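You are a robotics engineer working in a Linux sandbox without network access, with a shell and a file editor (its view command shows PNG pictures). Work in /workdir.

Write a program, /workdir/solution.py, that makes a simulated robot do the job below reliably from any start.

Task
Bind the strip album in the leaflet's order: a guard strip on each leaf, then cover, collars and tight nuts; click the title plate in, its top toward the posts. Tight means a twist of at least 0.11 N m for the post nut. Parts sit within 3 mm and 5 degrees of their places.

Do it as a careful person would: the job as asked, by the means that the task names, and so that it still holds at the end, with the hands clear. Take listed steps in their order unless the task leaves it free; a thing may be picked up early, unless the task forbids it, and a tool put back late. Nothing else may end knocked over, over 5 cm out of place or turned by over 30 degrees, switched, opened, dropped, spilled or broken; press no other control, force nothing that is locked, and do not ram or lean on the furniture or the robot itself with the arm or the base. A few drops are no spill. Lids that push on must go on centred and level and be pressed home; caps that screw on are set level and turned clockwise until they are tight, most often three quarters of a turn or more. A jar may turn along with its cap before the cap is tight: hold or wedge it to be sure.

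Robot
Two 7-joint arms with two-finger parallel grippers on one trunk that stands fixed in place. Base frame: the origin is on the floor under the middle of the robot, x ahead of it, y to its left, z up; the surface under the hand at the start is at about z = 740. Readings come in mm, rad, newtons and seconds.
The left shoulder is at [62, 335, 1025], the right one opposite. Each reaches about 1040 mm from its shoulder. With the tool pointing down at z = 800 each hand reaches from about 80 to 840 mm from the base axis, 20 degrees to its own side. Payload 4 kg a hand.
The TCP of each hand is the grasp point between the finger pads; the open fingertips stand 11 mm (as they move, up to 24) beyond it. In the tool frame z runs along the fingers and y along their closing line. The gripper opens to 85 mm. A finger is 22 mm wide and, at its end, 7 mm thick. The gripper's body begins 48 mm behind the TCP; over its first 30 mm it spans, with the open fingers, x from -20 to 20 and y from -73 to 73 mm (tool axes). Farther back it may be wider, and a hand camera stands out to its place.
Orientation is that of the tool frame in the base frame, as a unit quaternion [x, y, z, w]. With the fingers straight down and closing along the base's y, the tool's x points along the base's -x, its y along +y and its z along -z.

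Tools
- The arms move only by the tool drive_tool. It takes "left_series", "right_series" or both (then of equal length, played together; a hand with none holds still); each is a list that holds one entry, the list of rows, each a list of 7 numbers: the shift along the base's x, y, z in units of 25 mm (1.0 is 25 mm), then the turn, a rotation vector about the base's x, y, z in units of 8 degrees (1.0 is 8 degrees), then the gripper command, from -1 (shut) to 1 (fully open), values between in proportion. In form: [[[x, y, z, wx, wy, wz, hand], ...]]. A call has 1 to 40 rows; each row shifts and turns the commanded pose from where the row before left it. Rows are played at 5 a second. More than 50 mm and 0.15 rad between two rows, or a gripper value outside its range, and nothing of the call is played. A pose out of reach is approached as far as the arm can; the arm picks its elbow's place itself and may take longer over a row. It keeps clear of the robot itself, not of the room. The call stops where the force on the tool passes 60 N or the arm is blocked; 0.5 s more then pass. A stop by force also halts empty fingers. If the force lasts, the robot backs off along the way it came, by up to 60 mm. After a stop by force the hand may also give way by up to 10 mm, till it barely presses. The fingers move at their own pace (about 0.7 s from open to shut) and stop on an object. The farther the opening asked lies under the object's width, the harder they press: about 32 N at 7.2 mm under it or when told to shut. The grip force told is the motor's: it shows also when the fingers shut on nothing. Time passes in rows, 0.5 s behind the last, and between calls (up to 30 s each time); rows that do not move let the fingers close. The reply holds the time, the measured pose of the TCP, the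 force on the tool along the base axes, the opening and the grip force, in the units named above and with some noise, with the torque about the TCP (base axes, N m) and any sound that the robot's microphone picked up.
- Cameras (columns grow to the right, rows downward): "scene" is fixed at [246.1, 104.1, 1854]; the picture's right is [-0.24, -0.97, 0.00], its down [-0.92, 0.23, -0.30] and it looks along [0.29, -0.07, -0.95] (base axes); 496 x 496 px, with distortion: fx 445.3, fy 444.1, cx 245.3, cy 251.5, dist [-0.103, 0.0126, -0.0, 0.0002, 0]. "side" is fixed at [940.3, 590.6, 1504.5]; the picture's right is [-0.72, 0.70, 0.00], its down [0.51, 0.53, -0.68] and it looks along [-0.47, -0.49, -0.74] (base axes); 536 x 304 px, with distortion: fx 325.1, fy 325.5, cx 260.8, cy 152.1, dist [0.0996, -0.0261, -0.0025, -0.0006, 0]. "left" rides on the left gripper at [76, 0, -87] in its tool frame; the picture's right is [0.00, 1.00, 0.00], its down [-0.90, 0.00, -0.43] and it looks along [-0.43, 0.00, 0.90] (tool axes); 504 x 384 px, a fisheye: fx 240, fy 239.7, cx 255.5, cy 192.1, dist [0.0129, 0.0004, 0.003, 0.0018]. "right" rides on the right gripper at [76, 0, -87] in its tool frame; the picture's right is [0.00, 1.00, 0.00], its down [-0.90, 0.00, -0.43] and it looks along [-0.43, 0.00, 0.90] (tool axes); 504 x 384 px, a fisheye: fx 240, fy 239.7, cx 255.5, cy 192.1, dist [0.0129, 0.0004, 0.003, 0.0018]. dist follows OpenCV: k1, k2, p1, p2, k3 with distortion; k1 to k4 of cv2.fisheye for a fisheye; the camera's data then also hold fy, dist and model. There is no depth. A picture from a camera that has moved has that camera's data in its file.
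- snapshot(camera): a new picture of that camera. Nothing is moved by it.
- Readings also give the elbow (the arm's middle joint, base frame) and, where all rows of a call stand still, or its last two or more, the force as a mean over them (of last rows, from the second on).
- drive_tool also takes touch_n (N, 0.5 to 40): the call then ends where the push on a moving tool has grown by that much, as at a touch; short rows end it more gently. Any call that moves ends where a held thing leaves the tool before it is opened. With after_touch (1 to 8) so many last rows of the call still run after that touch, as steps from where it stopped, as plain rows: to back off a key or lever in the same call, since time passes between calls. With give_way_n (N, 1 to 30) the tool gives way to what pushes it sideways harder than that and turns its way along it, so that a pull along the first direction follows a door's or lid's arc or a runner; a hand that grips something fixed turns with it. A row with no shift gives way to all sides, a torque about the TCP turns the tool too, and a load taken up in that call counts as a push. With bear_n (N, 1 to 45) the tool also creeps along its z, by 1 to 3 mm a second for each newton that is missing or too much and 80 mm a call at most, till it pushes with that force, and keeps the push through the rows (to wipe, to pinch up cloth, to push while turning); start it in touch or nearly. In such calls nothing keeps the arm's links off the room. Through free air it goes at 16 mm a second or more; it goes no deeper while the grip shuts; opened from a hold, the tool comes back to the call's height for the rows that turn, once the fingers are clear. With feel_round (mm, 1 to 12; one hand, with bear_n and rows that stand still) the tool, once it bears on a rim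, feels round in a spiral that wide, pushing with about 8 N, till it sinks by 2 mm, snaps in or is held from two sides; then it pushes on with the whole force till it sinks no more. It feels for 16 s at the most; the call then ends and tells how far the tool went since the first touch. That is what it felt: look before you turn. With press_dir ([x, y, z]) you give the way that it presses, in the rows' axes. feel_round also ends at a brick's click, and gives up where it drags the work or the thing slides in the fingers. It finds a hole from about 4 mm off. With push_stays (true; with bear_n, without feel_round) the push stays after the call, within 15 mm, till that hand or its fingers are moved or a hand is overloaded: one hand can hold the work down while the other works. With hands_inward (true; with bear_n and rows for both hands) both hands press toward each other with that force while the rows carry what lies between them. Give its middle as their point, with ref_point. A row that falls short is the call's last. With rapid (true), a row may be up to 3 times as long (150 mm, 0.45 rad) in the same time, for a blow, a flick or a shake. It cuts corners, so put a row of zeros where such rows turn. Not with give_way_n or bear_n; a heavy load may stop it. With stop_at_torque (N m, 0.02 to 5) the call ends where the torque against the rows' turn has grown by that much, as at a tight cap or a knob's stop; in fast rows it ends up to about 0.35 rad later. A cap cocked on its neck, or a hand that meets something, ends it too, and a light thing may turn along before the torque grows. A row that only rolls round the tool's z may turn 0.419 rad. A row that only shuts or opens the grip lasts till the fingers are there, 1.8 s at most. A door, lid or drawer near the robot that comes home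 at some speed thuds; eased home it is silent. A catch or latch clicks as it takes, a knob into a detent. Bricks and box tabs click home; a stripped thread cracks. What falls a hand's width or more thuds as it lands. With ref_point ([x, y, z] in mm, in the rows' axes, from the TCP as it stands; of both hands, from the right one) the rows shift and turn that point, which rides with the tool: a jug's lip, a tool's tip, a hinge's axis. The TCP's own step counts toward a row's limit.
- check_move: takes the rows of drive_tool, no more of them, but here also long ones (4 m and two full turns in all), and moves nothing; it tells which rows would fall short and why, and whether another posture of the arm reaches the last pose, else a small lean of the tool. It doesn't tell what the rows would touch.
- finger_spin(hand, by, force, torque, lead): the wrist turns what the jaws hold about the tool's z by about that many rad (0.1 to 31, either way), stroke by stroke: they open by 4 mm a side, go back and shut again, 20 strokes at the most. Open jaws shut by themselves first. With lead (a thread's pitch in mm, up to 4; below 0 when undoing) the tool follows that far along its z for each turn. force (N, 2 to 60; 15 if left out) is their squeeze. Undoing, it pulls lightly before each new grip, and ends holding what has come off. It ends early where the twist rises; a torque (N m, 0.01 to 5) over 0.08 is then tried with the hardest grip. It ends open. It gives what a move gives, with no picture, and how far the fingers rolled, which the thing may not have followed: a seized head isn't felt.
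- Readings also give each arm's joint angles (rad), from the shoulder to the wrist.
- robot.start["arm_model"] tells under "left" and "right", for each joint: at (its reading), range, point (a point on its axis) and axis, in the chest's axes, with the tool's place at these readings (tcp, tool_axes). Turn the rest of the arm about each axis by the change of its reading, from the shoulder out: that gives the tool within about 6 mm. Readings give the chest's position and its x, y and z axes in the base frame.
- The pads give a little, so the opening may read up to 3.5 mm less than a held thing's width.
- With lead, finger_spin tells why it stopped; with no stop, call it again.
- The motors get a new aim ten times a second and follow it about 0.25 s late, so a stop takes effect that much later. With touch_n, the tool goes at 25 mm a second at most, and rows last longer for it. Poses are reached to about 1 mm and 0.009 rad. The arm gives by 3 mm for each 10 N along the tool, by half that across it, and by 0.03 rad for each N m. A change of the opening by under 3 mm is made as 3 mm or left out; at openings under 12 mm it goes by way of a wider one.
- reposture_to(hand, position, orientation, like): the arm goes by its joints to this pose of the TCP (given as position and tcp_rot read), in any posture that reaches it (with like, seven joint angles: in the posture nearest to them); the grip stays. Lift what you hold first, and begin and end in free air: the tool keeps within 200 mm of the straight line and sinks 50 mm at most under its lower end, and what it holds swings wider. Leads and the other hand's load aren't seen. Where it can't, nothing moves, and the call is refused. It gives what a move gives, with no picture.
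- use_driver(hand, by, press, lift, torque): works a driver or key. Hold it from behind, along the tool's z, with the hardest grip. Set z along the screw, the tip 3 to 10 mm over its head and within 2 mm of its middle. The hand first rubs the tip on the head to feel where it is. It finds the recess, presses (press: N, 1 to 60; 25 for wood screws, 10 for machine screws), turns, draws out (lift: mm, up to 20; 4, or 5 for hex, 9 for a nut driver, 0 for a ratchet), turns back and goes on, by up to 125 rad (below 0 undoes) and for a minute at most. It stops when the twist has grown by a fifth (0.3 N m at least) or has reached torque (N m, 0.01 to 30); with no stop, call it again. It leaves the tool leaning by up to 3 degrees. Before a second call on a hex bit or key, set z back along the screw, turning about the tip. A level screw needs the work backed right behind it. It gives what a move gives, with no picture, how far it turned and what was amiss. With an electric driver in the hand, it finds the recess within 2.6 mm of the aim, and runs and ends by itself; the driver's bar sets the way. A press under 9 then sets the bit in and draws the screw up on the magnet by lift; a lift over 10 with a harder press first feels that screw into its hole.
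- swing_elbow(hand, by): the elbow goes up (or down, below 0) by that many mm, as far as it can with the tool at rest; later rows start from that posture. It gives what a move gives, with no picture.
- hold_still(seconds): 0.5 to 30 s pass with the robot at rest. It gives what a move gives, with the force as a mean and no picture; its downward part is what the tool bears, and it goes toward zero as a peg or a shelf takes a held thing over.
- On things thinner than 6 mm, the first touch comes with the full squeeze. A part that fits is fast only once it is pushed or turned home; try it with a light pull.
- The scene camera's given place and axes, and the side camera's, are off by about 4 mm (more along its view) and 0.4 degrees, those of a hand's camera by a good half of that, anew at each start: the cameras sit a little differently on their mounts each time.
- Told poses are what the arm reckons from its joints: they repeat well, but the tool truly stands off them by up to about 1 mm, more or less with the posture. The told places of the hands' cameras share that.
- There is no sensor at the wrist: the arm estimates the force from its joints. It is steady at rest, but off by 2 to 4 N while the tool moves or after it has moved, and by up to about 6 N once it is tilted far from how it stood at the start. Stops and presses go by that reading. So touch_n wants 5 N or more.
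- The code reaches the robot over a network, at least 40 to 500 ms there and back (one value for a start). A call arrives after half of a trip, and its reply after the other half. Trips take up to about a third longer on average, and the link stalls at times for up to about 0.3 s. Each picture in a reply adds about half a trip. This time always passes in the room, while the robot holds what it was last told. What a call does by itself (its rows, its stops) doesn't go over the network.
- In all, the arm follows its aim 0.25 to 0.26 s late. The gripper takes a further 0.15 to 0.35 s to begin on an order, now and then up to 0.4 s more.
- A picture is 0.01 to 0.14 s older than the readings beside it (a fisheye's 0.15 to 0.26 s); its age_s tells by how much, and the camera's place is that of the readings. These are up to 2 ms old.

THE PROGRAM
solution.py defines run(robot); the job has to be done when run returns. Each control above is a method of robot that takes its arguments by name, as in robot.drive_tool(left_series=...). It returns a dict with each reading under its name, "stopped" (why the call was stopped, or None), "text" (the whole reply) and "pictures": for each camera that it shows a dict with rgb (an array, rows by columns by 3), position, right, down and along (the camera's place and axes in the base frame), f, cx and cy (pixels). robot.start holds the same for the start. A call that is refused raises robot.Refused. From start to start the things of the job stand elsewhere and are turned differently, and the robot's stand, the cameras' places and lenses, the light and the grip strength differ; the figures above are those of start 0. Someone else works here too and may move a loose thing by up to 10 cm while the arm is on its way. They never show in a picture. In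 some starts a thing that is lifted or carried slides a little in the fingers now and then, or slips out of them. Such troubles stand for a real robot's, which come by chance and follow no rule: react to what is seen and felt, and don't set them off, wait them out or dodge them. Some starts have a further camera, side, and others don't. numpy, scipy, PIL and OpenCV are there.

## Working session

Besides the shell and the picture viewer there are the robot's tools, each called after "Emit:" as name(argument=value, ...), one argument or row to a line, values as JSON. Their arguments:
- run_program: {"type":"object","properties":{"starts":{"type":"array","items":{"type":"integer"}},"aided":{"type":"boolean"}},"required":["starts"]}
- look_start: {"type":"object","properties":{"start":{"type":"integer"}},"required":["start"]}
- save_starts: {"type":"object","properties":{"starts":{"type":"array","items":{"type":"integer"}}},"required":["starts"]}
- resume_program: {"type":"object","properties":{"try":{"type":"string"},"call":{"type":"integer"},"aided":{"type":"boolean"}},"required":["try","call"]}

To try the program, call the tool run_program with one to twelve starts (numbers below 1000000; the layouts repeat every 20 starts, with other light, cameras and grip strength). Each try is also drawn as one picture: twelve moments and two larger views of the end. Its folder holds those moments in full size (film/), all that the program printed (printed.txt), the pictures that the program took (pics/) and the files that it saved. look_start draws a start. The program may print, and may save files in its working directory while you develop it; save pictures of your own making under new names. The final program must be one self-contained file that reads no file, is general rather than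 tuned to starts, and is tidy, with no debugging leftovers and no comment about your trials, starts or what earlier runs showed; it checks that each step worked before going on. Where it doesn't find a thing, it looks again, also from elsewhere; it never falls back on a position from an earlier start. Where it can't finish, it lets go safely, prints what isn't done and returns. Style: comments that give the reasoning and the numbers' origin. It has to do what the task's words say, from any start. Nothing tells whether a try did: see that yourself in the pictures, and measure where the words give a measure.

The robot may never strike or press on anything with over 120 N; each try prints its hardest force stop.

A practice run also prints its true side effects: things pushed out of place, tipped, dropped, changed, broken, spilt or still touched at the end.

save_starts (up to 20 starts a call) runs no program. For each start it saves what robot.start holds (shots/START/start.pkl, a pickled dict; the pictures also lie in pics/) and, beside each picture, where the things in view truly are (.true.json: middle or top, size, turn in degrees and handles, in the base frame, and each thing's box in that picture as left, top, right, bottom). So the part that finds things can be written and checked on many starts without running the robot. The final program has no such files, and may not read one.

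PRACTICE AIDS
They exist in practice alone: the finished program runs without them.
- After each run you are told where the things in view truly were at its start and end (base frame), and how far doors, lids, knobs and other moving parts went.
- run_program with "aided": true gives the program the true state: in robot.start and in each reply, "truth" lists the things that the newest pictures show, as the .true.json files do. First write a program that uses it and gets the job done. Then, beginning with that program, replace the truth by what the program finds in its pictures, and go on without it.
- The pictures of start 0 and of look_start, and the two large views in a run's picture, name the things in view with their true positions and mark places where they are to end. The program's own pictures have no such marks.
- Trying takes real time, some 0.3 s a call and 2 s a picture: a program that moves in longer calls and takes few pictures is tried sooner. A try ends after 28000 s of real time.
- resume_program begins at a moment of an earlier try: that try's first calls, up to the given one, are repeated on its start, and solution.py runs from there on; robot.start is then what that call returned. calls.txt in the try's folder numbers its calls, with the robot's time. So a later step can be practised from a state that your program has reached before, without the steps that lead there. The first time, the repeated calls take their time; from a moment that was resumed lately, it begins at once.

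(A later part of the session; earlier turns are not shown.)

View /workdir/runs/013_start0/film.png

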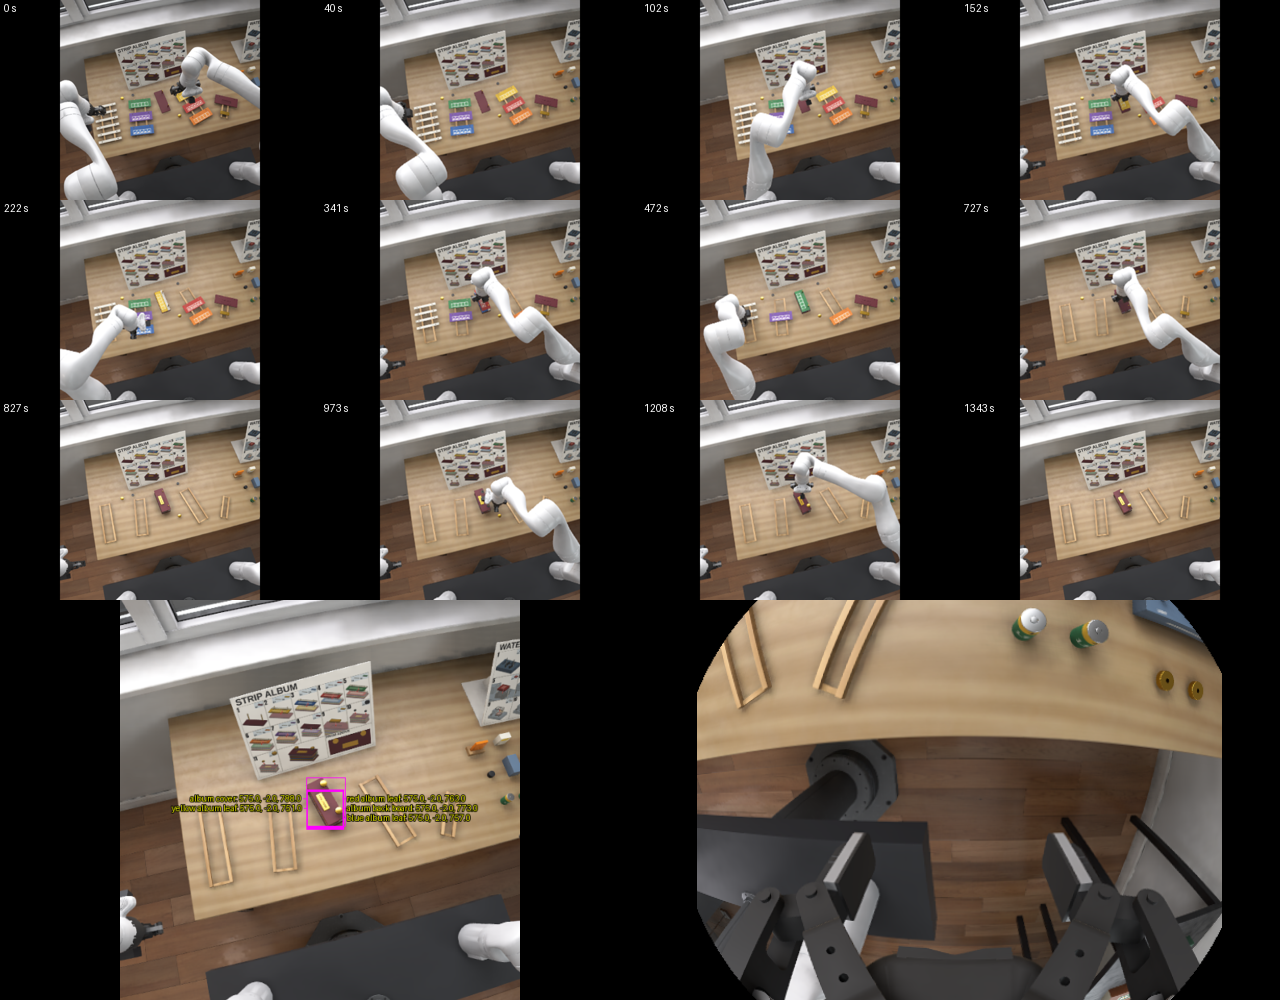

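```bash
cd /workdir && ls && wc -l src/* && cat build.sh && cat src/a_geo.py src/b_view.py src/c_edges.py
```

```text
M.npy
MT.pkl
NUT.pkl
TR.pkl
all.txt
base0.py
build.sh
dev.py
found.pkl
lib0.py
meas.py
par.pkl
pics
plates.pkl
plates2.pkl
runs
shots
solution.py
src
src_old
start0
t1.py
t10.py
t11.py
t12.py
t13.py
t14.py
t15.py
t16.py
t17.py
t18.py
t19.py
t2.py
t20.py
t3.py
t4.py
t5.py
t6.py
t7.py
t8.py
t9.py
v
x1.py
x2.py
x3.py
x4.py
x5.py
   89 src/a_geo.py
  123 src/b_view.py
  168 src/c_edges.py
   84 src/d_parts.py
  157 src/d_sight.py
  169 src/e_arm.py
   45 src/f_album.py
  325 src/g_bench.py
  334 src/h_job.py
   38 src/z_dev.py
 1532 total
#!/bin/bash
cd /workdir
if [ "$1" = final ]; then cat src/[a-y]_*.py | grep -v '# DEV$' > solution.py; else cat src/[a-y]_*.py src/z_dev.py > solution.py; fi
python -c "import ast;ast.parse(open('solution.py').read())" && wc -l solution.py
"""Binds the strip album: leaves and guard strips, cover, title plate, collars and nuts."""
import copy
import itertools
from collections import Counter
from functools import partial

import cv2
import numpy as np
from scipy.spatial.transform import Rotation

# Lengths are in mm and angles in degrees. A pose is a 4 x 4 matrix in the base frame.
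TABLE = 740.0
RAIL = 10.0
POSTS = ((-50.0, 20.0), (50.0, 20.0))
POST_R, SHOULDER, POST_TOP = 2.5, 57.5, 65.5
HOLE_R = 3.2
UP = np.array([0.0, 0.0, 1.0])


# ---------------------------------------------------------------- poses

def pose(x=0.0, y=0.0, z=0.0, yaw=0.0):
    return twist([x, y, z, 0, 0, yaw])


def twist(six):
    """The pose given by a shift and a rotation vector."""
    out = np.eye(4)
    out[:3, :3] = cv2.Rodrigues(np.radians(np.array(six[3:], float)))[0]
    out[:3, 3] = six[:3]
    return out


def untwist(t):
    return np.r_[t[:3, 3], Rotation.from_matrix(t[:3, :3]).as_rotvec(degrees=True)]


def inv(t):
    return np.linalg.inv(t)


def apply(t, points):
    return np.asarray(points, float) @ t[:3, :3].T + t[:3, 3]


def wrap(angle):
    return (angle + 180.0) % 360.0 - 180.0


def yaw_of(t):
    """Taken from the y axis, which stays level when a part or the tool pitches."""
    return np.degrees(np.arctan2(-t[0, 1], t[1, 1]))


def tilt_of(t):
    return np.degrees(np.arccos(min(1.0, abs(t[2, 2]))))


def at_height(t, z):
    out = t.copy()
    out[2, 3] = z
    return out


def levelled(t, z=None):
    return pose(*t[:2, 3], t[2, 3] if z is None else z, yaw_of(t))


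def apart(a, b):
    return np.hypot(*(a[:2, 3] - b[:2, 3]))


def plane(where, half, step):
    """A grid of points on the x-y plane of a pose, with its rows along y."""
    nx, ny = (int(round(h / step)) for h in half)
    y, x = np.mgrid[-ny:ny + 1, -nx:nx + 1] * float(step)
    return apply(where, np.dstack([x, y, 0 * x]))


def outside(points, where, size):
    """How far points are from a box that stands centred on a pose; negative inside it.
    A size without a height gives the distance from the footprint."""
    local = apply(inv(where), points) - (0, 0, size[-1] / 2)
    over = np.abs(local[..., :len(size)]) - np.array(size) / 2
    return np.linalg.norm(np.maximum(over, 0), axis=-1) + np.minimum(over.max(-1), 0)


DOWN = twist([0, 0, 0, 0, 180, 0])
FLIP = pose(yaw=180)


# ---------------------------------------------------------------- pictures

def reach(gap):
    """How far the fingertips stand beyond the TCP. They swing on 57.5 mm links:
    11 mm when open, 20 at a gap of 56 and 24.5 when nearly shut."""
    return np.sqrt(57.5 ** 2 - (gap / 2 - 5.6) ** 2) - 33.0


class View:
    """A picture with its camera's geometry."""

    def __init__(self, picture):
        self.rgb = np.asarray(picture["rgb"], np.float32)
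        self.focal = np.array([picture["f"], picture.get("fy", picture["f"])])
        self.centre = np.array([picture["cx"], picture["cy"]])
        self.dist = np.r_[np.asarray(picture.get("dist", []), float), np.zeros(5)]
        self.fisheye = picture.get("model") == "fisheye"
        axes = np.array([picture["right"], picture["down"], picture["along"]], float).T
        self.pose = twist([*picture["position"], *Rotation.from_matrix(axes).as_rotvec(degrees=True)])
        self.hand, self.blockers = None, []
        self.clear = np.zeros(self.rgb.shape[:2], np.uint8)
        self.clear[3:-3, 3:-3] = 1

    def project(self, points, camera=None):
        c = apply(inv(self.pose if camera is None else camera), points)
        k = self.dist
        if self.fisheye:
            r = np.hypot(c[..., 0], c[..., 1]) + 1e-9
            t = np.arctan2(r, c[..., 2])
            q = t * t
            xy = c[..., :2] * (t * (1 + q * (k[0] + q * (k[1] + q * (k[2] + q * k[3])))) / r)[..., None]
        else:
            a, b = np.moveaxis(np.clip(c[..., :2] / np.maximum(c[..., 2:], 1.0), -1.3, 1.3), -1, 0)
            q = a * a + b * b
            s = 1 + q * (k[0] + q * (k[1] + q * k[4]))
            xy = np.stack([a * s + 2 * k[2] * a * b + k[3] * (q + 2 * a * a),
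                           b * s + 2 * k[3] * a * b + k[2] * (q + 2 * b * b)], -1)
        return xy * self.focal + self.centre

    def ride(self, hand, mount, gap):
        """Puts the camera on a hand and masks the gripper and the fisheye's dark corners."""
        self.hand, self.pose = hand, hand @ mount
        rows, cols = self.clear.shape
        v, u = np.mgrid[:rows, :cols]
        self.clear[np.hypot(u - self.centre[0], v - self.centre[1]) > 1.08 * self.focal[0]] = 0
        tip, y = reach(gap), gap / 2
        solids = [[(12, y - .7, tip + 1), (12, y + 8.5, tip + 1), (12, y - .7, tip - 39), (12, y + 20, tip - 39)],
                  [(15, y + 3, tip - 36), (15, y + 39, tip - 41), (15, 76, -56), (15, 60, -80), (15, 12, -80)],
                  [(20, y + 1, tip - 42), (20, y + 16, tip - 42), (20, 6, -80), (20, 22, -80)],
                  [(22, 0, -53), (22, 40, -53), (38, 0, -84), (38, 40, -84)]]
        for solid, side in itertools.product(solids, (1, -1)):
            corners = [(s * a, side * b, c) for a, b, c in solid for s in (1, -1)]
            hull = cv2.convexHull(self.project(apply(hand @ DOWN, corners)).round().astype(np.int32))
            cv2.fillConvexPoly(self.clear, hull, 0)
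        return self

    def toned(self, tone):
        """The view in shades of grey, as given by one of the tone functions."""
        out = copy.copy(self)
        out.rgb = np.dstack([np.clip(tone(*np.moveaxis(self.rgb, 2, 0)), 0, 255)] * 3)
        return out

    def sample(self, uv):
        flat = uv.reshape(len(uv), -1, 2).astype(np.float32)
        colour = cv2.remap(self.rgb, flat[..., 0], flat[..., 1], cv2.INTER_CUBIC)
        return np.clip(colour, 0, 255).reshape(*uv.shape[:-1], 3)

    def sees(self, points, uv=None):
        """Which points are in the picture and not behind the gripper or a known box."""
        uv = self.project(points) if uv is None else uv
        pixel = np.clip(uv.round().astype(int), 0, np.array(self.clear.shape[::-1]) - 1)
        ok = self.clear[pixel[..., 1], pixel[..., 0]] > 0
        for where, size in self.blockers:
            ok &= ~behind_box(apply(inv(where), points), apply(inv(where), self.pose[:3, 3]), size, 1.2)
        return ok

    def plan(self, where, half, step):
        """The picture redrawn on the x-y plane of a pose (rows along its y), and where that is valid."""
        points = plane(where, half, step)
        uv = self.project(points)
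        return self.sample(uv), self.sees(points, uv)


def behind_box(points, eye, size, margin):
    """Whether a box that stands centred on z = 0 lies between the points and the eye."""
    high = np.array([size[0] / 2 + margin, size[1] / 2 + margin, size[2]])
    ray = eye - points + 1e-9
    a, b = (high * (-1, -1, 0) - points) / ray, (high - points) / ray
    leaves = np.maximum(a, b).min(-1)
    return (np.minimum(a, b).max(-1) < leaves) & (leaves > 0)


def brass(red, green, blue):
    """Brass mirrors the room, so its brightness is patchy, but its lack of blue is even."""
    return 300 * (1.3 * green - 0.3 * red - blue) / (green + 20)


def white(red, green, blue):
    """White differs most from wood in blue, which is also the last colour to wash out."""
    return blue


def black(red, green, blue):
    """Black plastic shines grey at some angles, so it is told by being neither bright nor warm."""
    return 200 - 0.4 * red - 0.8 * (red - blue)


def paper(red, green, blue):
    """Paper in shade is no brighter than the wood, but it is less warm."""
    return 400 * blue / (red + 20) - 150


def chroma(red, green, blue):
    """Colour without brightness: the logarithms of red and of blue over green."""
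    return np.stack([np.log((red + 8) / (green + 8)), np.log((blue + 8) / (green + 8))], -1)


def toward(colour):
    """The tone that rises from the table's wood toward a colour."""
    a, b = map(float, np.array(colour) / np.hypot(*colour))
    return lambda red, green, blue: 80 + a * (red - green) + b * (blue - green)


# ---------------------------------------------------------------- edge models
# A model maps the camera's place in a part's frame to rows of edge samples. Shade is +1
# where the outside must be the brighter side, -1 for the darker and 0 for either.
POINT, OUT, ALONG, SHADE = slice(0, 3), slice(3, 6), slice(6, 9), 9


def segment(a, b, outward, shade=0, pitch=3.0):
    a, b = np.array(a, float), np.array(b, float)
    length = np.linalg.norm(b - a)
    s = np.linspace(1.2, length - 1.2, max(2, int(length / pitch)))[:, None] / length
    return np.hstack([a + s * (b - a), np.tile([*outward, *(b - a) / length, shade], (len(s), 1))])


def rectangle(half_x, y0, y1, z, shade=0):
    """Ends are sampled more densely than sides: they alone fix the lengthwise place."""
    return np.vstack([segment((-half_x, y0, z), (half_x, y0, z), (0, -1, 0), shade),
                      segment((-half_x, y1, z), (half_x, y1, z), (0, 1, 0), shade),
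                      segment((-half_x, y0, z), (-half_x, y1, z), (-1, 0, 0), shade, 1.8),
                      segment((half_x, y0, z), (half_x, y1, z), (1, 0, 0), shade, 1.8)])


def ring(x, y, z, radius, shade=0, count=16):
    a = (np.arange(count) + 0.5) * 2 * np.pi / count
    out = np.c_[np.cos(a), np.sin(a), 0 * a]
    return np.c_[(x, y, z) + radius * out, out, np.cross(UP, out), 0 * a + shade]


def facing(edges, eye):
    """How wide a wall 1 mm high below each edge looks from the eye; negative if it faces away."""
    to_eye = eye - edges[:, POINT]
    return (to_eye * edges[:, OUT]).sum(1) / np.abs(to_eye[:, 2])


def outline(edges, height, eye):
    """A prism's silhouette: the lower edge where the wall faces the eye, else the upper one."""
    out = edges.copy()
    out[facing(edges, eye) > 0, 2] -= height
    return out


def bore(x, y, z, depth, eye, shade=0):
    """A hole's rim, without the side where its wall shows and blurs into the top face."""
    rim = ring(x, y, z, HOLE_R, shade, 20)
    return rim[-facing(rim, eye) * depth < 0.9]


def flanks(x, y, z0, z1, radius, eye):
    """The two silhouette lines of an upright cylinder."""
    to_eye = np.array([eye[0] - x, eye[1] - y, 0.0])
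    far = np.linalg.norm(to_eye)
    if far < 4 * radius:
        return np.zeros((0, 10))
    lean, lines = radius / far, []
    for side in (1, -1):
        out = (lean * to_eye + side * np.sqrt(1 - lean ** 2) * np.cross(UP, to_eye)) / far
        lines.append(segment((x, y, z0) + radius * out, (x, y, z1) + radius * out, out, 0, 1.8))
    return np.vstack(lines)


# ---------------------------------------------------------------- fitting edge models

class Fit:
    """A fitted pose; support is the share of the visible edge samples that the picture bears out."""

    def __init__(self, where, support, count, fix=None):
        self.pose, self.support, self.count, self.fix = where, support, count, fix


def find_edges(view, camera, where, model, span):
    """Searches span pixels across each visible edge sample. Gives the samples, the pixels
    found, the normals, each edge's polarity, and which searches found anything."""
    edges = model(apply(inv(where), camera[:3, 3]))
    edges = edges[view.sees(apply(where, edges[:, POINT]))]
    if not len(edges):
        return np.zeros((0, 3)), np.zeros((0, 2)), np.zeros((0, 2)), np.zeros(0), np.zeros(0, bool)
    uv, out, along = (view.project(apply(where, edges[:, POINT] + 0.05 * step), camera)
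                      for step in (0, edges[:, OUT], edges[:, ALONG]))
    along = (along - uv) / (np.linalg.norm(along - uv, axis=1)[:, None] + 1e-12)
    normal = along[:, ::-1] * (1, -1)
    normal *= np.sign((normal * (out - uv)).sum(1))[:, None]
    s = np.arange(-span - 1.0, span + 1.01, 0.25)
    line = uv[:, None] + s[:, None] * normal[:, None]
    colour = sum(view.sample(line + k * along[:, None]) for k in (-1.2, 0, 1.2)) / 3
    rise, s = colour[:, 6:] - colour[:, :-6], s[3:-3]
    polarity = np.sign(rise @ (0.2, 0.7, 0.1))
    # Contrast counts relative to the brightness at that place, so shade does not hide an edge.
    strength = np.linalg.norm(rise, axis=2) / np.sqrt(colour.mean((1, 2)) + 20)[:, None]
    a, b, c = strength[:, :-2], strength[:, 1:-1], strength[:, 2:]
    peak = (b >= a) & (b > c) & (b > 0.9) & (polarity[:, 1:-1] * edges[:, SHADE, None] >= 0)
    best = (peak * b / (1 + (s[1:-1] / span) ** 2)).argmax(1)
    row = np.arange(len(uv))
    a, b, c = a[row, best], b[row, best], c[row, best]
    offset = s[best + 1] + 0.125 * np.clip((a - c) / (a - 2 * b + c - 1e-9), -1, 1)
    return edges[:, POINT], uv + offset[:, None] * normal, normal, polarity[row, best + 1], peak.any(1)


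def fit(views, model, guess, sigma, spans=(4, 3, 2, 1.5), mount_sigma=(0,) * 6):
    """Robust least squares of a model's edges on pictures. sigma tells how far the part may be
    from the guess, along and about its own axes; mount_sigma does so for the camera's mount.
    One more unknown takes up bloom: blur shifts every edge toward its dark side."""
    sigma = np.r_[sigma, mount_sigma, 0.4]
    free, x = np.flatnonzero(sigma), np.zeros(13)

    def residuals(x):
        where, fix = guess @ twist(x[:6]), twist(x[6:12])
        return np.concatenate([((view.project(apply(where, p), view.pose @ fix) - uv) * n).sum(1) - x[12] * sign
                               for view, (p, uv, n, sign, _) in zip(views, found)])

    for span in spans:
        found = [find_edges(v, v.pose @ twist(x[6:12]), guess @ twist(x[:6]), model, span) for v in views]
        ok = np.concatenate([f[4] for f in found])
        if ok.sum() < 6:
            return Fit(guess, 0.0, len(ok))
        r = residuals(x)
        slope = np.array([(residuals(x + 1e-3 * np.eye(13)[i]) - r) * 1e3 for i in free]).T
        for scale in span * np.array([0.7, 0.5, 0.35, 0.3, 0.3]):
            w = 2.0 * ok / (1 + (r / scale) ** 2) ** 2
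            step = np.linalg.solve(slope.T @ (slope * w[:, None]) + np.diag(sigma[free] ** -2.0),
                                   -slope.T @ (w * r) - x[free] / sigma[free] ** 2)
            x[free] += step
            r = r + slope @ step
    good = np.split(ok & (np.abs(r) < 0.7), np.cumsum([len(f[4]) for f in found])[:-1])
    support = min(g.sum() / max(len(g), 8) for g in good)
    return Fit(guess @ twist(x[:6]), support, len(ok), twist(x[6:12]))


def edge_field(view, where, half, step, tone):
    """Edges on a plane as vectors whose length levels off at 1, so that an outline counts by how
    complete it is, not by its contrast. Without a tone, the angles are doubled to drop the polarity."""
    image, valid = (view.toned(tone) if tone else view).plan(where, half, step)
    image = cv2.GaussianBlur(image, (0, 0), 0.7)
    gx, gy = (cv2.Sobel(image, cv2.CV_32F, i, 1 - i) / 8 for i in (1, 0))
    power = (gx * gx + gy * gy).sum(2)
    if tone:
        field = -np.dstack([gx[..., 0], gy[..., 0]]) * np.sqrt(3 * power)[..., None]
        faint = 60.0
    else:
        field = np.dstack([(gx * gx - gy * gy).sum(2), 2 * (gx * gy).sum(2)])
        faint = 0.3 * (cv2.blur(image.mean(2), (7, 7)) + 20)
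    field *= (cv2.erode(np.uint8(valid), np.ones((3, 3))) / (power + faint))[..., None]
    return cv2.GaussianBlur(field, (0, 0), 0.6)


def score_map(view, edges, where, half, turns, step, tone=None):
    """For each place within half of a pose: how well level edges match there, and at which turn."""
    radius = int(np.hypot(edges[:, 0], edges[:, 1]).max() / step) + 2
    field = edge_field(view, where @ pose(z=edges[:, 2].max()), np.add(half, radius * step), step, tone)
    best = turn = None
    for angle in turns:
        cell = (apply(pose(yaw=angle), edges[:, POINT])[:, :2] / step).round().astype(int) + radius
        phase = (1 if tone else 2) * (np.arctan2(edges[:, 4], edges[:, 3]) + np.radians(angle))
        template = np.zeros((2 * radius + 1, 2 * radius + 1, 2), np.float32)
        np.add.at(template, (cell[:, 1], cell[:, 0]), np.c_[np.cos(phase), np.sin(phase)] / len(edges))
        score = cv2.matchTemplate(field, template, cv2.TM_CCORR)
        if best is None:
            best, turn = score, np.full(score.shape, float(angle))
        turn[score > best] = angle
        best = np.maximum(best, score)
    return best, turn


def peak(score, turn, where, step):
    """The highest score of a map and its pose."""
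    row, col = np.unravel_index(score.argmax(), score.shape)
    return score[row, col], where @ pose((col - score.shape[1] // 2) * step, (row - score.shape[0] // 2) * step,
                                         0, turn[row, col])
```

```bash
cd /workdir && cat src/d_parts.py src/d_sight.py
```

```text
# ---------------------------------------------------------------- the parts
# A part's frame has its origin under its middle, x along it and y toward the posts' side.
# Outlines are drawn 0.2 mm inside the nominal size because the edges are eased.

def leaf_edges(eye):
    body = outline(rectangle(71.8, -27.8, 10.3, 6), 6, eye)
    hinge = outline(rectangle(71.8, 12.5, 27.8, 2), 2, eye)
    return np.vstack([body[body[:, 4] < 0.5], hinge[hinge[:, 4] > -0.5], rectangle(55.3, -22.0, 3.4, 6, -1)]
                     + [bore(x, y, 2, 2, eye) for x, y in POSTS])


def strip_edges(eye):
    return np.vstack([outline(rectangle(71.9, -7.4, 7.4, 4, -1), 0, eye)]
                     + [bore(x, 0, 4, 0, eye, 1) for x, _ in POSTS])


def cover_edges(eye):
    return np.vstack([outline(rectangle(74.8, -28.8, 28.8, 7), 7, eye), rectangle(29.6, -19.5, 1.6, 7)]
                     + [bore(x, y, 7, 7, eye) for x, y in POSTS])


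def board_outline(eye):
    return outline(rectangle(74.8, -29.8, 29.8, 7.7, 1), 7.4, eye)


def post_edges(eye, foot):
    """Both posts above a height. The tip is chamfered over its last 1.2 mm."""
    edges = []
    for x, y in POSTS:
        tip = ring(x, y, POST_TOP - 1.2, POST_R, 0, 12)
        slant = facing(tip, eye)
        edges += [flanks(x, y, foot, POST_TOP - 1, POST_R, eye), tip[(slant < 0.02) & (slant > -1)]]
    return np.vstack(edges)


def board_edges(eye):
    return np.vstack([board_outline(eye), post_edges(eye, 20)])


def plate_edges(eye):
    return outline(rectangle(28.8, -9.7, 9.7, 9), 8.7, eye)


def collar_edges(eye):
    return np.vstack([outline(ring(0, 0, 6, 8.9, 0, 36), 6, eye), ring(0, 0, 6, HOLE_R, 0, 12)])


def nut_edges(eye):
    return outline(ring(0, 0, 8, 10.5, -1, 40), 7.8, eye)


class Kind:
    """A kind of part: its size, its edge model, its chroma less that of the wood, the tone in
    which it stands out, the height of what it is laid out on, and its bite: how far above its
    underside the fingertips end in a grip."""

    def __init__(self, name, size, edges, colour, tone=None, base=RAIL, bite=-3.5):
        self.name, self.size, self.edges, self.base, self.bite = name, size, edges, base, bite
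        self.colour, self.tone = np.array(colour), tone or toward(colour)
        self.length, self.width, self.height = size
        self.round, self.long = self.length == self.width, self.length > 100
        if self.round:
            self.contour = ring(0, 0, 0.6 * self.height, self.width / 2 + 0.4, 0, 32)
        else:
            self.contour = rectangle(self.length / 2, -self.width / 2, self.width / 2, self.height - 1)

    def turns(self, span, step):
        """Turns up to span either way, so close that the part's ends move by 1.5 steps between them."""
        return [0] if self.round else np.linspace(-span, span, 2 * int(span * self.length / (170 * step) + 1) + 1)


MAROON = (0.4, 0.33)
BOARD = Kind("back board", (150, 60, 8), board_edges, MAROON, base=0, bite=1.5)
# In the leaflet's order, from the bottom up.
LEAVES = [Kind(name + " leaf", (144, 56, 6), leaf_edges, colour) for name, colour in (
    ("yellow", (0.01, -0.57)), ("blue", (-0.51, 0.64)), ("red", (0.62, 0.2)),
    ("green", (-0.6, -0.11)), ("orange", (0.29, -0.31)), ("purple", (0.1, 0.75)))]
STRIP = Kind("guard strip", (144, 15, 4), strip_edges, (-0.15, 0.2), white)
COVER = Kind("cover", (150, 58, 7), cover_edges, MAROON, bite=0.7)
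PLATE = Kind("title plate", (58, 20, 9), plate_edges, (0.08, -0.69), brass, bite=4.0)
COLLAR = Kind("collar", (18, 18, 6), collar_edges, (-0.12, 0.22), black, base=0, bite=1.2)
NUT = Kind("nut", (21, 21, 11), nut_edges, (0.1, -0.8), brass, base=0, bite=1.5)


# ---------------------------------------------------------------- finding things from afar

def sight(views, contour, turns, tone, where, half, most, taken=(), step=2.5):
    """The places outside the taken boxes where at least two views show a contour, the best first.
    Each comes with its score and with the pose that each view gives it. The fixed camera may be
    30 mm off, and all its pictures count as one view."""
    half = np.round(np.array(half) / step) * step
    scores, turned = (np.array(a) for a in zip(*(score_map(v, contour, where, half, turns, step, tone) for v in views)))
    fixed = np.array([v.hand is None for v in views])
    slack = np.where(fixed, 30.0, 5.0)
    near = np.array([cv2.dilate(s, np.ones((2 * int(d / step) + 1,) * 2)) for s, d in zip(scores, slack)])
    second = np.sort([*near[~fixed], near[fixed].max(0, initial=0)], 0)[-2]
    trusted = scores * np.where(fixed, 0.7, 1.0)[:, None, None]
    total = (second + trusted.max(0)) / 2
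    turn = np.take_along_axis(turned, trusted.argmax(0)[None], 0)[0]
    points = plane(where, half, step)
    for box, size in taken:
        total[outside(points, box, size[:2]) < 4] = 0
    finds = []
    for _ in range(most):
        score, found = peak(total, turn, where, step)
        off = outside(points, found, (0, 0))
        seen = [(v, *peak(s * (off <= d), t, where, step)) for v, s, t, d in zip(views, scores, turned, slack)]
        finds.append((score, found, [(v, p) for v, s, p in seen if s > 0.75 * score]))
        size = 2 * np.abs(contour[:, :2]).max(0)
        total[outside(points, found, size) < max(size.min() / 2 - 2, 9)] = 0
    return finds


def colour_of(kind, sightings):
    """A thing's chroma less that of the wood around it, which takes out the camera's cast. Only the
    half of its face without print or gloss counts. Washed-out views hardly do: they show orange as yellow."""
    colours, weights = [np.zeros(2)], [1e-3]
    for view, where in sightings:
        face, _ = view.plan(where @ pose(z=kind.height - 1), (0.46 * kind.length - 3, 0.46 * kind.width - 3), 2)
        face = chroma(*face.reshape(-1, 3).T)
        face = face[np.argsort(face @ kind.colour)[len(face) // 2:]]
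        around, wood = view.plan(at_height(where, TABLE), (200, 200), 6)
        red, green, blue = np.moveaxis(around, 2, 0)
        wood &= (blue <= green) & (green <= red + 5) & (green > 0.7 * red) & (blue > 0.5 * green)
        if wood.any():
            colours.append(np.median(face, 0) - np.median(chroma(*around[wood].T), 0))
            weights.append(0.02 if np.median(red[wood]) > 215 else 1.0)
    return np.average(colours, 0, weights)


def find(kind, views, where, half, most, taken):
    """Likely poses of parts of a kind, each with a merit from its outline and colour, the best first.
    A leaf's chroma varies by 0.1 with the light, that of the dark or shiny parts by more."""
    step = 4.0 if kind.width > 50 else 2.5
    leeway = 0.25 if kind.tone is brass else 0.15 if kind in (BOARD, COVER) else 0.1
    finds = sight(views, kind.contour, kind.turns(90, step), kind.tone, where, half, most + 3, taken, step)
    rated = [(score - max(0.0, np.linalg.norm(colour_of(kind, seen) - kind.colour) - leeway), found)
             for score, found, seen in finds]
    return sorted(rated, key=lambda item: -item[0])[:most]


# The leaflet is an A3 sheet that leans back by 35 degrees. Its frame is at the middle of its
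# foot, with x pointing behind it; SHEET is the frame of its face, with y up the slope.
SHEET = pose(yaw=-90) @ twist([0, 0, 0, 55, 0, 0])


def find_leaflet(views):
    """Of all long edges toward something pale, the one with paper above it and wood at both ends."""
    def merit(candidate):
        score, foot, _ = candidate
        paleness = [[0.0] for _ in patches]
        for grey in greys:
            tones = [image[valid, 0] for image, valid in (grey.plan(foot @ at, half, 8) for at, half in patches)]
            if len(tones[0]):
                for pool, tone in zip(paleness, tones):
                    pool.extend(tone - np.median(tones[0]))
        _, face, left, right = map(np.median, paleness)
        return score + np.tanh((face - max(0, left) / 2 - max(0, right) / 2) / 40)

    greys = [view.toned(paper) for view in views]
    patches = ((pose(-18), (8, 200)), (SHEET @ pose(0, 170), (190, 90)), (pose(12, 245), (12, 20)), (pose(12, -245), (12, 20)))
    edge = segment((0, -212, 1), (0, 212, 1), (-1, 0, 0))
    candidates = sight(views, edge, np.arange(-36, 37, 1.5), paper, pose(720, 0, TABLE), (220, 240), 10, step=4)
    note("leaflet", sorted((round(float(merit(c)), 2) for c in candidates), reverse=True)[:3])  # DEV
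    return max(candidates, key=merit)[1]


# ---------------------------------------------------------------- measuring from close up
# A model on its part has a support of 0.7 to 1; turned end for end, or on another thing, it has less.
FOUND, CERTAIN = 0.68, 0.87


def match(view, kind, guesses, sigma):
    """The best fit from several guesses; the later ones are left out once a fit is certain."""
    best, shadings = None, [view.toned(brass), view] if kind.tone is brass else [view]
    for guess in guesses:
        for shaded in shadings:
            found = fit([shaded], kind.edges, guess, sigma, (5, 4, 3, 2, 1.5))
            if best is None or found.support > best.support + 0.04:
                best = found
            if best.support > CERTAIN:
                return best
    return best


def on_level(view, kind, where, z):
    """Where a part would have to lie on another level to show at the same place in a view."""
    eye, middle = view.pose[:3, 3], apply(where, kind.height / 2 * UP)
    x, y, _ = eye + (middle - eye) * (z + kind.height / 2 - eye[2]) / (middle[2] - eye[2])
    return pose(x, y, z, yaw_of(where))


def measure(view, kind, guess, levels=()):
    """A part within 30 mm and 12 degrees of a guess, at the guess's height or on one of the levels.
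    Only a long part's size tells its height and tilt; where these are within their noise of a
    level, it is taken to lie flat there."""
    def guesses():
        yield guess
        for z in heights:
            flat = levelled(guess, z)
            _, rough = peak(*score_map(view, kind.contour, flat, (30, 30), kind.turns(12, 1.5), 1.5, kind.tone), flat, 1.5)
            yield rough
            if kind.long:
                yield rough @ FLIP

    heights = [guess[2, 3]] + [z for z in levels if abs(z - guess[2, 3]) > 2]
    in_plane = [3, 3, 0.3, 0, 0, 0 if kind.round else 3]
    found = match(view, kind, guesses(), [4, 4, 5, 4, 4, 4] if kind.long else in_plane)
    note("  measure", kind.name, fmt(found.pose), round(found.support, 2), found.count)  # DEV
    z = min(levels or heights, key=lambda level: abs(level - found.pose[2, 3]))
    if kind.long and abs(z - found.pose[2, 3]) < 2.9 and np.abs(found.pose[2, :2] * kind.size[:2]).max() < 6:
        found.pose = match(view, kind, [on_level(view, kind, found.pose, z)], in_plane).pose
    return found


# The main strokes of the title "COIL STRIPS" on the plate's face, as x0, y0, x1, y1.
TITLE = [(x, -2, x, 2) for x in (-22, -16.6, -13, -10.6, -7.7, 3.7, 7.6, 10, 12.8, 15.7)] + [
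    (-7.7, -2.2, -5, -2.2), (-2, 1, 0.6, -1), (2, 2.2, 5.5, 2.2), (17.8, 0.5, 17.8, 2), (19.6, 1, 22.2, -1)]


def uprightness(view, plate):
    """By how much better the title reads with its top toward the plate's y than the other way.
    The letters show darker or brighter than the brass, with what it mirrors, so each quarter
    of the title is matched in the shading that suits it."""
    def detail(image):
        return cv2.GaussianBlur(image, (0, 0), 1) - cv2.GaussianBlur(image, (0, 0), sigmaX=6, sigmaY=1)

    def likeness(template):
        quarters = [[cv2.matchTemplate(image[:, x:x + 73], template[:, x:x + 48], cv2.TM_CCOEFF_NORMED)
                     for image in shadings] for x in range(0, 192, 48)]
        return np.max(quarters, 1).mean(0).max()

    title = np.zeros((28, 192), np.float32)
    for stroke in (4 * np.array(TITLE) + (96, 14, 96, 14)).round().astype(int).tolist():
        cv2.line(title, tuple(stroke[:2]), tuple(stroke[2:]), 1, 3)
    title = detail(cv2.GaussianBlur(title, (0, 0), 1.2))
    green, yellow = (v.plan(plate @ pose(z=PLATE.height), (27, 6.5), 0.25)[0][..., 1] for v in (view, view.toned(brass)))
    shadings = [detail(green), detail(-green), detail(-yellow)]
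    return likeness(title) - likeness(cv2.flip(title, -1))
```

```bash
cd /workdir && cat src/e_arm.py src/f_album.py
```

```text
# ---------------------------------------------------------------- the arms

# With the TCP at this height the fingertips pass 15 mm above a nut on its post.
CLEAR = 850.0
# The wrist's centre lies 309.5 behind the TCP. The elbow's stops keep it between 237 and 736
# from the shoulder; a little is left spare.
WRIST, SPAN = 309.5, (241.0, 733.0)


class Trouble(Exception):
    """A step did not work out."""


class Arm:
    """One arm. Its poses are those of the hand: the TCP with z up, the camera on its -x side
    and the fingers closing along its y. load is the kind of part it holds, held that part's
    pose in the hand."""

    def __init__(self, robot, name):
        self.robot, self.name = robot, name
        self.side = 1 if name == "left" else -1
        self.shoulder = np.array([62.0, 335.0 * self.side, 1025.0])
        self.load, self.held, self.heard = None, pose(), ""
        self.read(robot.start)
        self.aim, self.order = self.pose, self.gap
        self.mount = inv(self.pose) @ View(robot.start["pictures"][name]).pose

    def read(self, reply):
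        tool = np.eye(4)
        tool[:3, :3] = Rotation.from_quat(reply[self.name + "_tcp_rot"]).as_matrix()
        tool[:3, 3] = reply[self.name + "_position"]
        self.pose = tool @ DOWN
        self.gap = reply[self.name + "_finger_gap"]
        self.wrist = -self.side * np.degrees(reply[self.name + "_joint angles"][6])
        self.stopped = reply.get("stopped") or ""
        self.heard += str(reply.get("heard") or "")

    def look(self):
        """The camera's place is derived from the hand's reading: its told place wanders 1 mm against that."""
        picture = self.robot.snapshot(camera=self.name)["pictures"][self.name]
        return View(picture).ride(self.pose, self.mount, self.gap)

    def easy_yaw(self, where):
        """The wrist is in the middle of its range when the camera is on the side away from the shoulder."""
        x, y, _ = where[:3, 3] - self.shoulder
        return np.degrees(np.arctan2(y, x)) - 180.0

    def winding(self, where):
        return wrap(yaw_of(where) - self.easy_yaw(where))

    def strain(self, where):
        return abs(self.winding(where))

    def _extension(self, where):
        """The level way from the shoulder to the wrist, its length, and the limits of that length."""
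        way = apply(where, WRIST * UP) - self.shoulder
        return way[:2], np.hypot(*way[:2]), np.sqrt(np.maximum(np.square(SPAN) - way[2] ** 2, 0))

    def margin(self, where):
        """How far a pose lies inside the arm's reach, which is taken to end 150 across the middle."""
        _, length, (near, far) = self._extension(where)
        return min(length - near, far - length, self.side * where[1, 3] + 150)

    def _state(self, where):
        """Place, yaw, pitch and roll. Yaw is counted from the wrist's middle, so no turn crosses its stop."""
        yaw, pitch, roll = Rotation.from_matrix(where[:3, :3]).as_euler("ZYX", degrees=True)
        easy = self.easy_yaw(where)
        return np.r_[where[:3, 3], easy + wrap(yaw - easy), pitch, roll]

    def _path(self, targets, step):
        """Poses along straight lines through the targets, each drawn into reach. They are at most
        step mm and 8 degrees apart, or 23 degrees where the hand only rolls."""
        state = self._state(self.aim)
        wound = self.easy_yaw(self.aim) + self.wrist
        state[3] = wound + wrap(state[3] - wound)
        for target in targets:
            goal = self._state(target)
            change = goal - state
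            rolls = np.abs(np.delete(change, 3)).max() < 1e-6 and tilt_of(target) < 0.01
            count = int(max(np.linalg.norm(change[:3]) / step, np.linalg.norm(change[3:]) / (23.1 if rolls else 8))) + 1
            for between in np.linspace(state, goal, count + 1)[1:]:
                where = twist([*between[:3], *Rotation.from_euler("ZYX", between[3:], True).as_rotvec(degrees=True)])
                way, length, limits = self._extension(where)
                yield pose(*way * (np.clip(length, *limits) / length - 1)) @ where
            state = goal

    def push(self, *targets, step=5.0, **options):
        """A move in which the hand may bear on something. Rows add to the commanded pose, which is
        not told, so aim keeps count of it; after a stop it is about where the hand is."""
        grip, rows = float(np.clip(self.order / 42.5 - 1, -1, 1)), []
        for where in list(self._path(targets, step)):
            row = np.r_[(where - self.aim)[:3, 3] / 25, untwist(where @ inv(self.aim))[3:] / 8]
            pieces = int(np.linalg.norm(row[:3]) / 1.95) + 1
            rows += [(row / pieces).round(7).tolist() + [grip]] * pieces
            self.aim = where
        rows += [[0.0] * 6 + [grip]] * (1 if targets else 2)
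        for first in range(0, len(rows), 40):
            try:
                self.read(self.robot.drive_tool(**{self.name + "_series": [rows[first:first + 40]]}, **options))
            except self.robot.Refused as refusal:
                self.stopped = f"refused: {refusal}"
            if self.stopped:
                self.aim = self.pose
                break
        # The pads give by up to 3.5 mm; fingers that close by more have lost their part.
        if self.load and self.gap < self.load.width - 5:
            raise Trouble(f"the {self.load.name} is not in the fingers")
        if self.stopped and "as much as was asked" not in self.stopped:
            raise Trouble(f"the {self.name} arm {self.stopped}")

    def go(self, *targets, step=40.0):
        """A move through free air. The hand settles up to 0.5 mm off the commanded pose, so one
        reading corrects the count of that pose only in part, unless it is far off."""
        for tolerance in (1.5, 3.0):
            self.push(*targets, step=step)
            off = untwist(inv(self.aim) @ self.pose)
            if max(np.linalg.norm(off[:3]), np.linalg.norm(off[3:])) < tolerance:
                self.aim = self.aim @ twist(0.35 * off)
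                return
            note("  astray", self.name, off.round(1))  # DEV
            self.aim, targets = self.pose, targets[-1:]
        raise Trouble(f"the {self.name} arm fell short")

    def feel(self, target, force=8, step=4.0):
        """Goes toward a target till the hand touches something; tells how far above it the hand stays."""
        self.push(target, step=step, touch_n=force)
        note("  feel", self.name, six(inv(target) @ self.pose), bool(self.stopped))  # DEV
        return self.pose[2, 3] - target[2, 3]

    def wriggle(self, depth, radius):
        """Goes down in circles that widen and close again, so that a hole finds its post. The arm is
        soft, 1.2 N for each mm, so what stays caught is pressed only lightly."""
        s = np.linspace(0, 1, 21)[1:]
        circle = radius * np.sqrt(np.abs(np.sin(np.pi * s))) * np.exp(5j * np.pi * s)
        self.push(*(pose(c.real, c.imag, -z) @ self.aim for c, z in zip(circle, depth * s)))
        note("  wriggle", six(inv(self.aim) @ self.pose))  # DEV

    def jaws(self, gap):
        self.order = gap
        self.push()

    def grip(self, kind, where):
        """Closes 8 mm under the part's width, for about 23 N. The pads centre and square a flat part."""
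        self.load, self.held = kind, inv(self.pose) @ where
        self.held[1, 3] = 0
        if tilt_of(self.held) < 2:
            self.held = pose(*self.held[:3, 3], 0 if kind.round else 180 * round(yaw_of(self.held) / 180))
        self.jaws(kind.width - 8)
        note("  grip", self.name, kind.name, self.gap, six(self.held))  # DEV
        if self.gap > kind.width + 4:
            raise Trouble(f"the fingers did not close on the {kind.name}")

    def look_at_load(self):
        """Measures how the load sits in the hand, and gives the view. A long part can be followed if
        it slides or swings between the pads; in a small one the camera cannot tell these two apart."""
        view, kind = self.look(), self.load
        expected, slides = self.pose @ self.held, [(0, 0)]
        if kind.long:
            sigma, slides = [1.5, 1, 1, 1.5, 2, 1], itertools.product((0, 6, -6, 12, -12), (0, 5, -5))
        else:
            sigma = [1.5, 0.5, 0.2, 0, 0, 0] if kind.round else [1.5, 0.5, 0.5, 0.5, 1, 1]
        found = match(view, kind, (expected @ twist([x, 0, 0, 0, pitch, 0]) for pitch, x in slides), sigma)
        note("  load", six(inv(expected) @ found.pose), round(found.support, 2), self.gap)  # DEV
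        if found.support < FOUND or (not kind.long and apart(found.pose, expected) > 1.8):
            raise Trouble(f"the {kind.name} has shifted in the fingers")
        self.held, view.blockers = inv(self.pose) @ found.pose, [(found.pose, kind.size)]
        return view


# ---------------------------------------------------------------- the album

class Album:
    """The back board's pose, and the parts on it so far with their seats in its frame."""

    def __init__(self, where):
        self.pose, self.parts = where, [(BOARD, pose())]

    def top(self):
        return [(kind, seat) for kind, seat in self.parts if kind.long][-1]

    def height(self):
        kind, seat = self.top()
        return seat[2, 3] + kind.height

    def fittings(self):
        return [(self.pose @ seat, kind.size) for kind, seat in self.parts if not kind.long]

    def boxes(self):
        posts = [(self.pose @ pose(*post), (5, 5, POST_TOP)) for post in POSTS]
        return [(self.pose, (*BOARD.size[:2], self.height()))] + posts + self.fittings()

    def track(self, view, top=None, by_posts=True):
        """Finds the album by its top layer, which has to lie flat at its height; tells whether it did.
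        As a layer has 0.7 mm of play, the posts and the board's foot then refine the pose."""
        def fixed_edges(eye):
            foot = board_outline(eye)
            return np.vstack([foot[(facing(foot, eye) > 0) | (kind is BOARD)], post_edges(eye, seat[2, 3] + kind.height + 2)])

        kind, seat = top or self.top()
        view.blockers += self.fittings()
        layer = measure(view, kind, self.pose @ seat)
        if layer.support < FOUND or tilt_of(layer.pose) > 1 or abs(layer.pose[2, 3] - TABLE - seat[2, 3]) > 2.5:
            return False
        # A strip looks the same end for end.
        turned = kind is STRIP and abs(wrap(yaw_of(layer.pose) - yaw_of(self.pose))) > 90
        where = layer.pose @ (FLIP if turned else pose()) @ inv(seat)
        posts = fit([view], fixed_edges, where, [0.7, 0.7, 0.3, 0, 0, 0.5], (3, 2, 1.5))
        note("  track", six(inv(self.pose) @ where), "posts", six(inv(where) @ posts.pose), round(posts.support, 2), posts.count)  # DEV
        if posts.support < 0.45 and apart(where, self.pose) > 5:
            return False
        self.pose = levelled(posts.pose if by_posts and posts.support > 0.45 else where, TABLE)
        return True
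```

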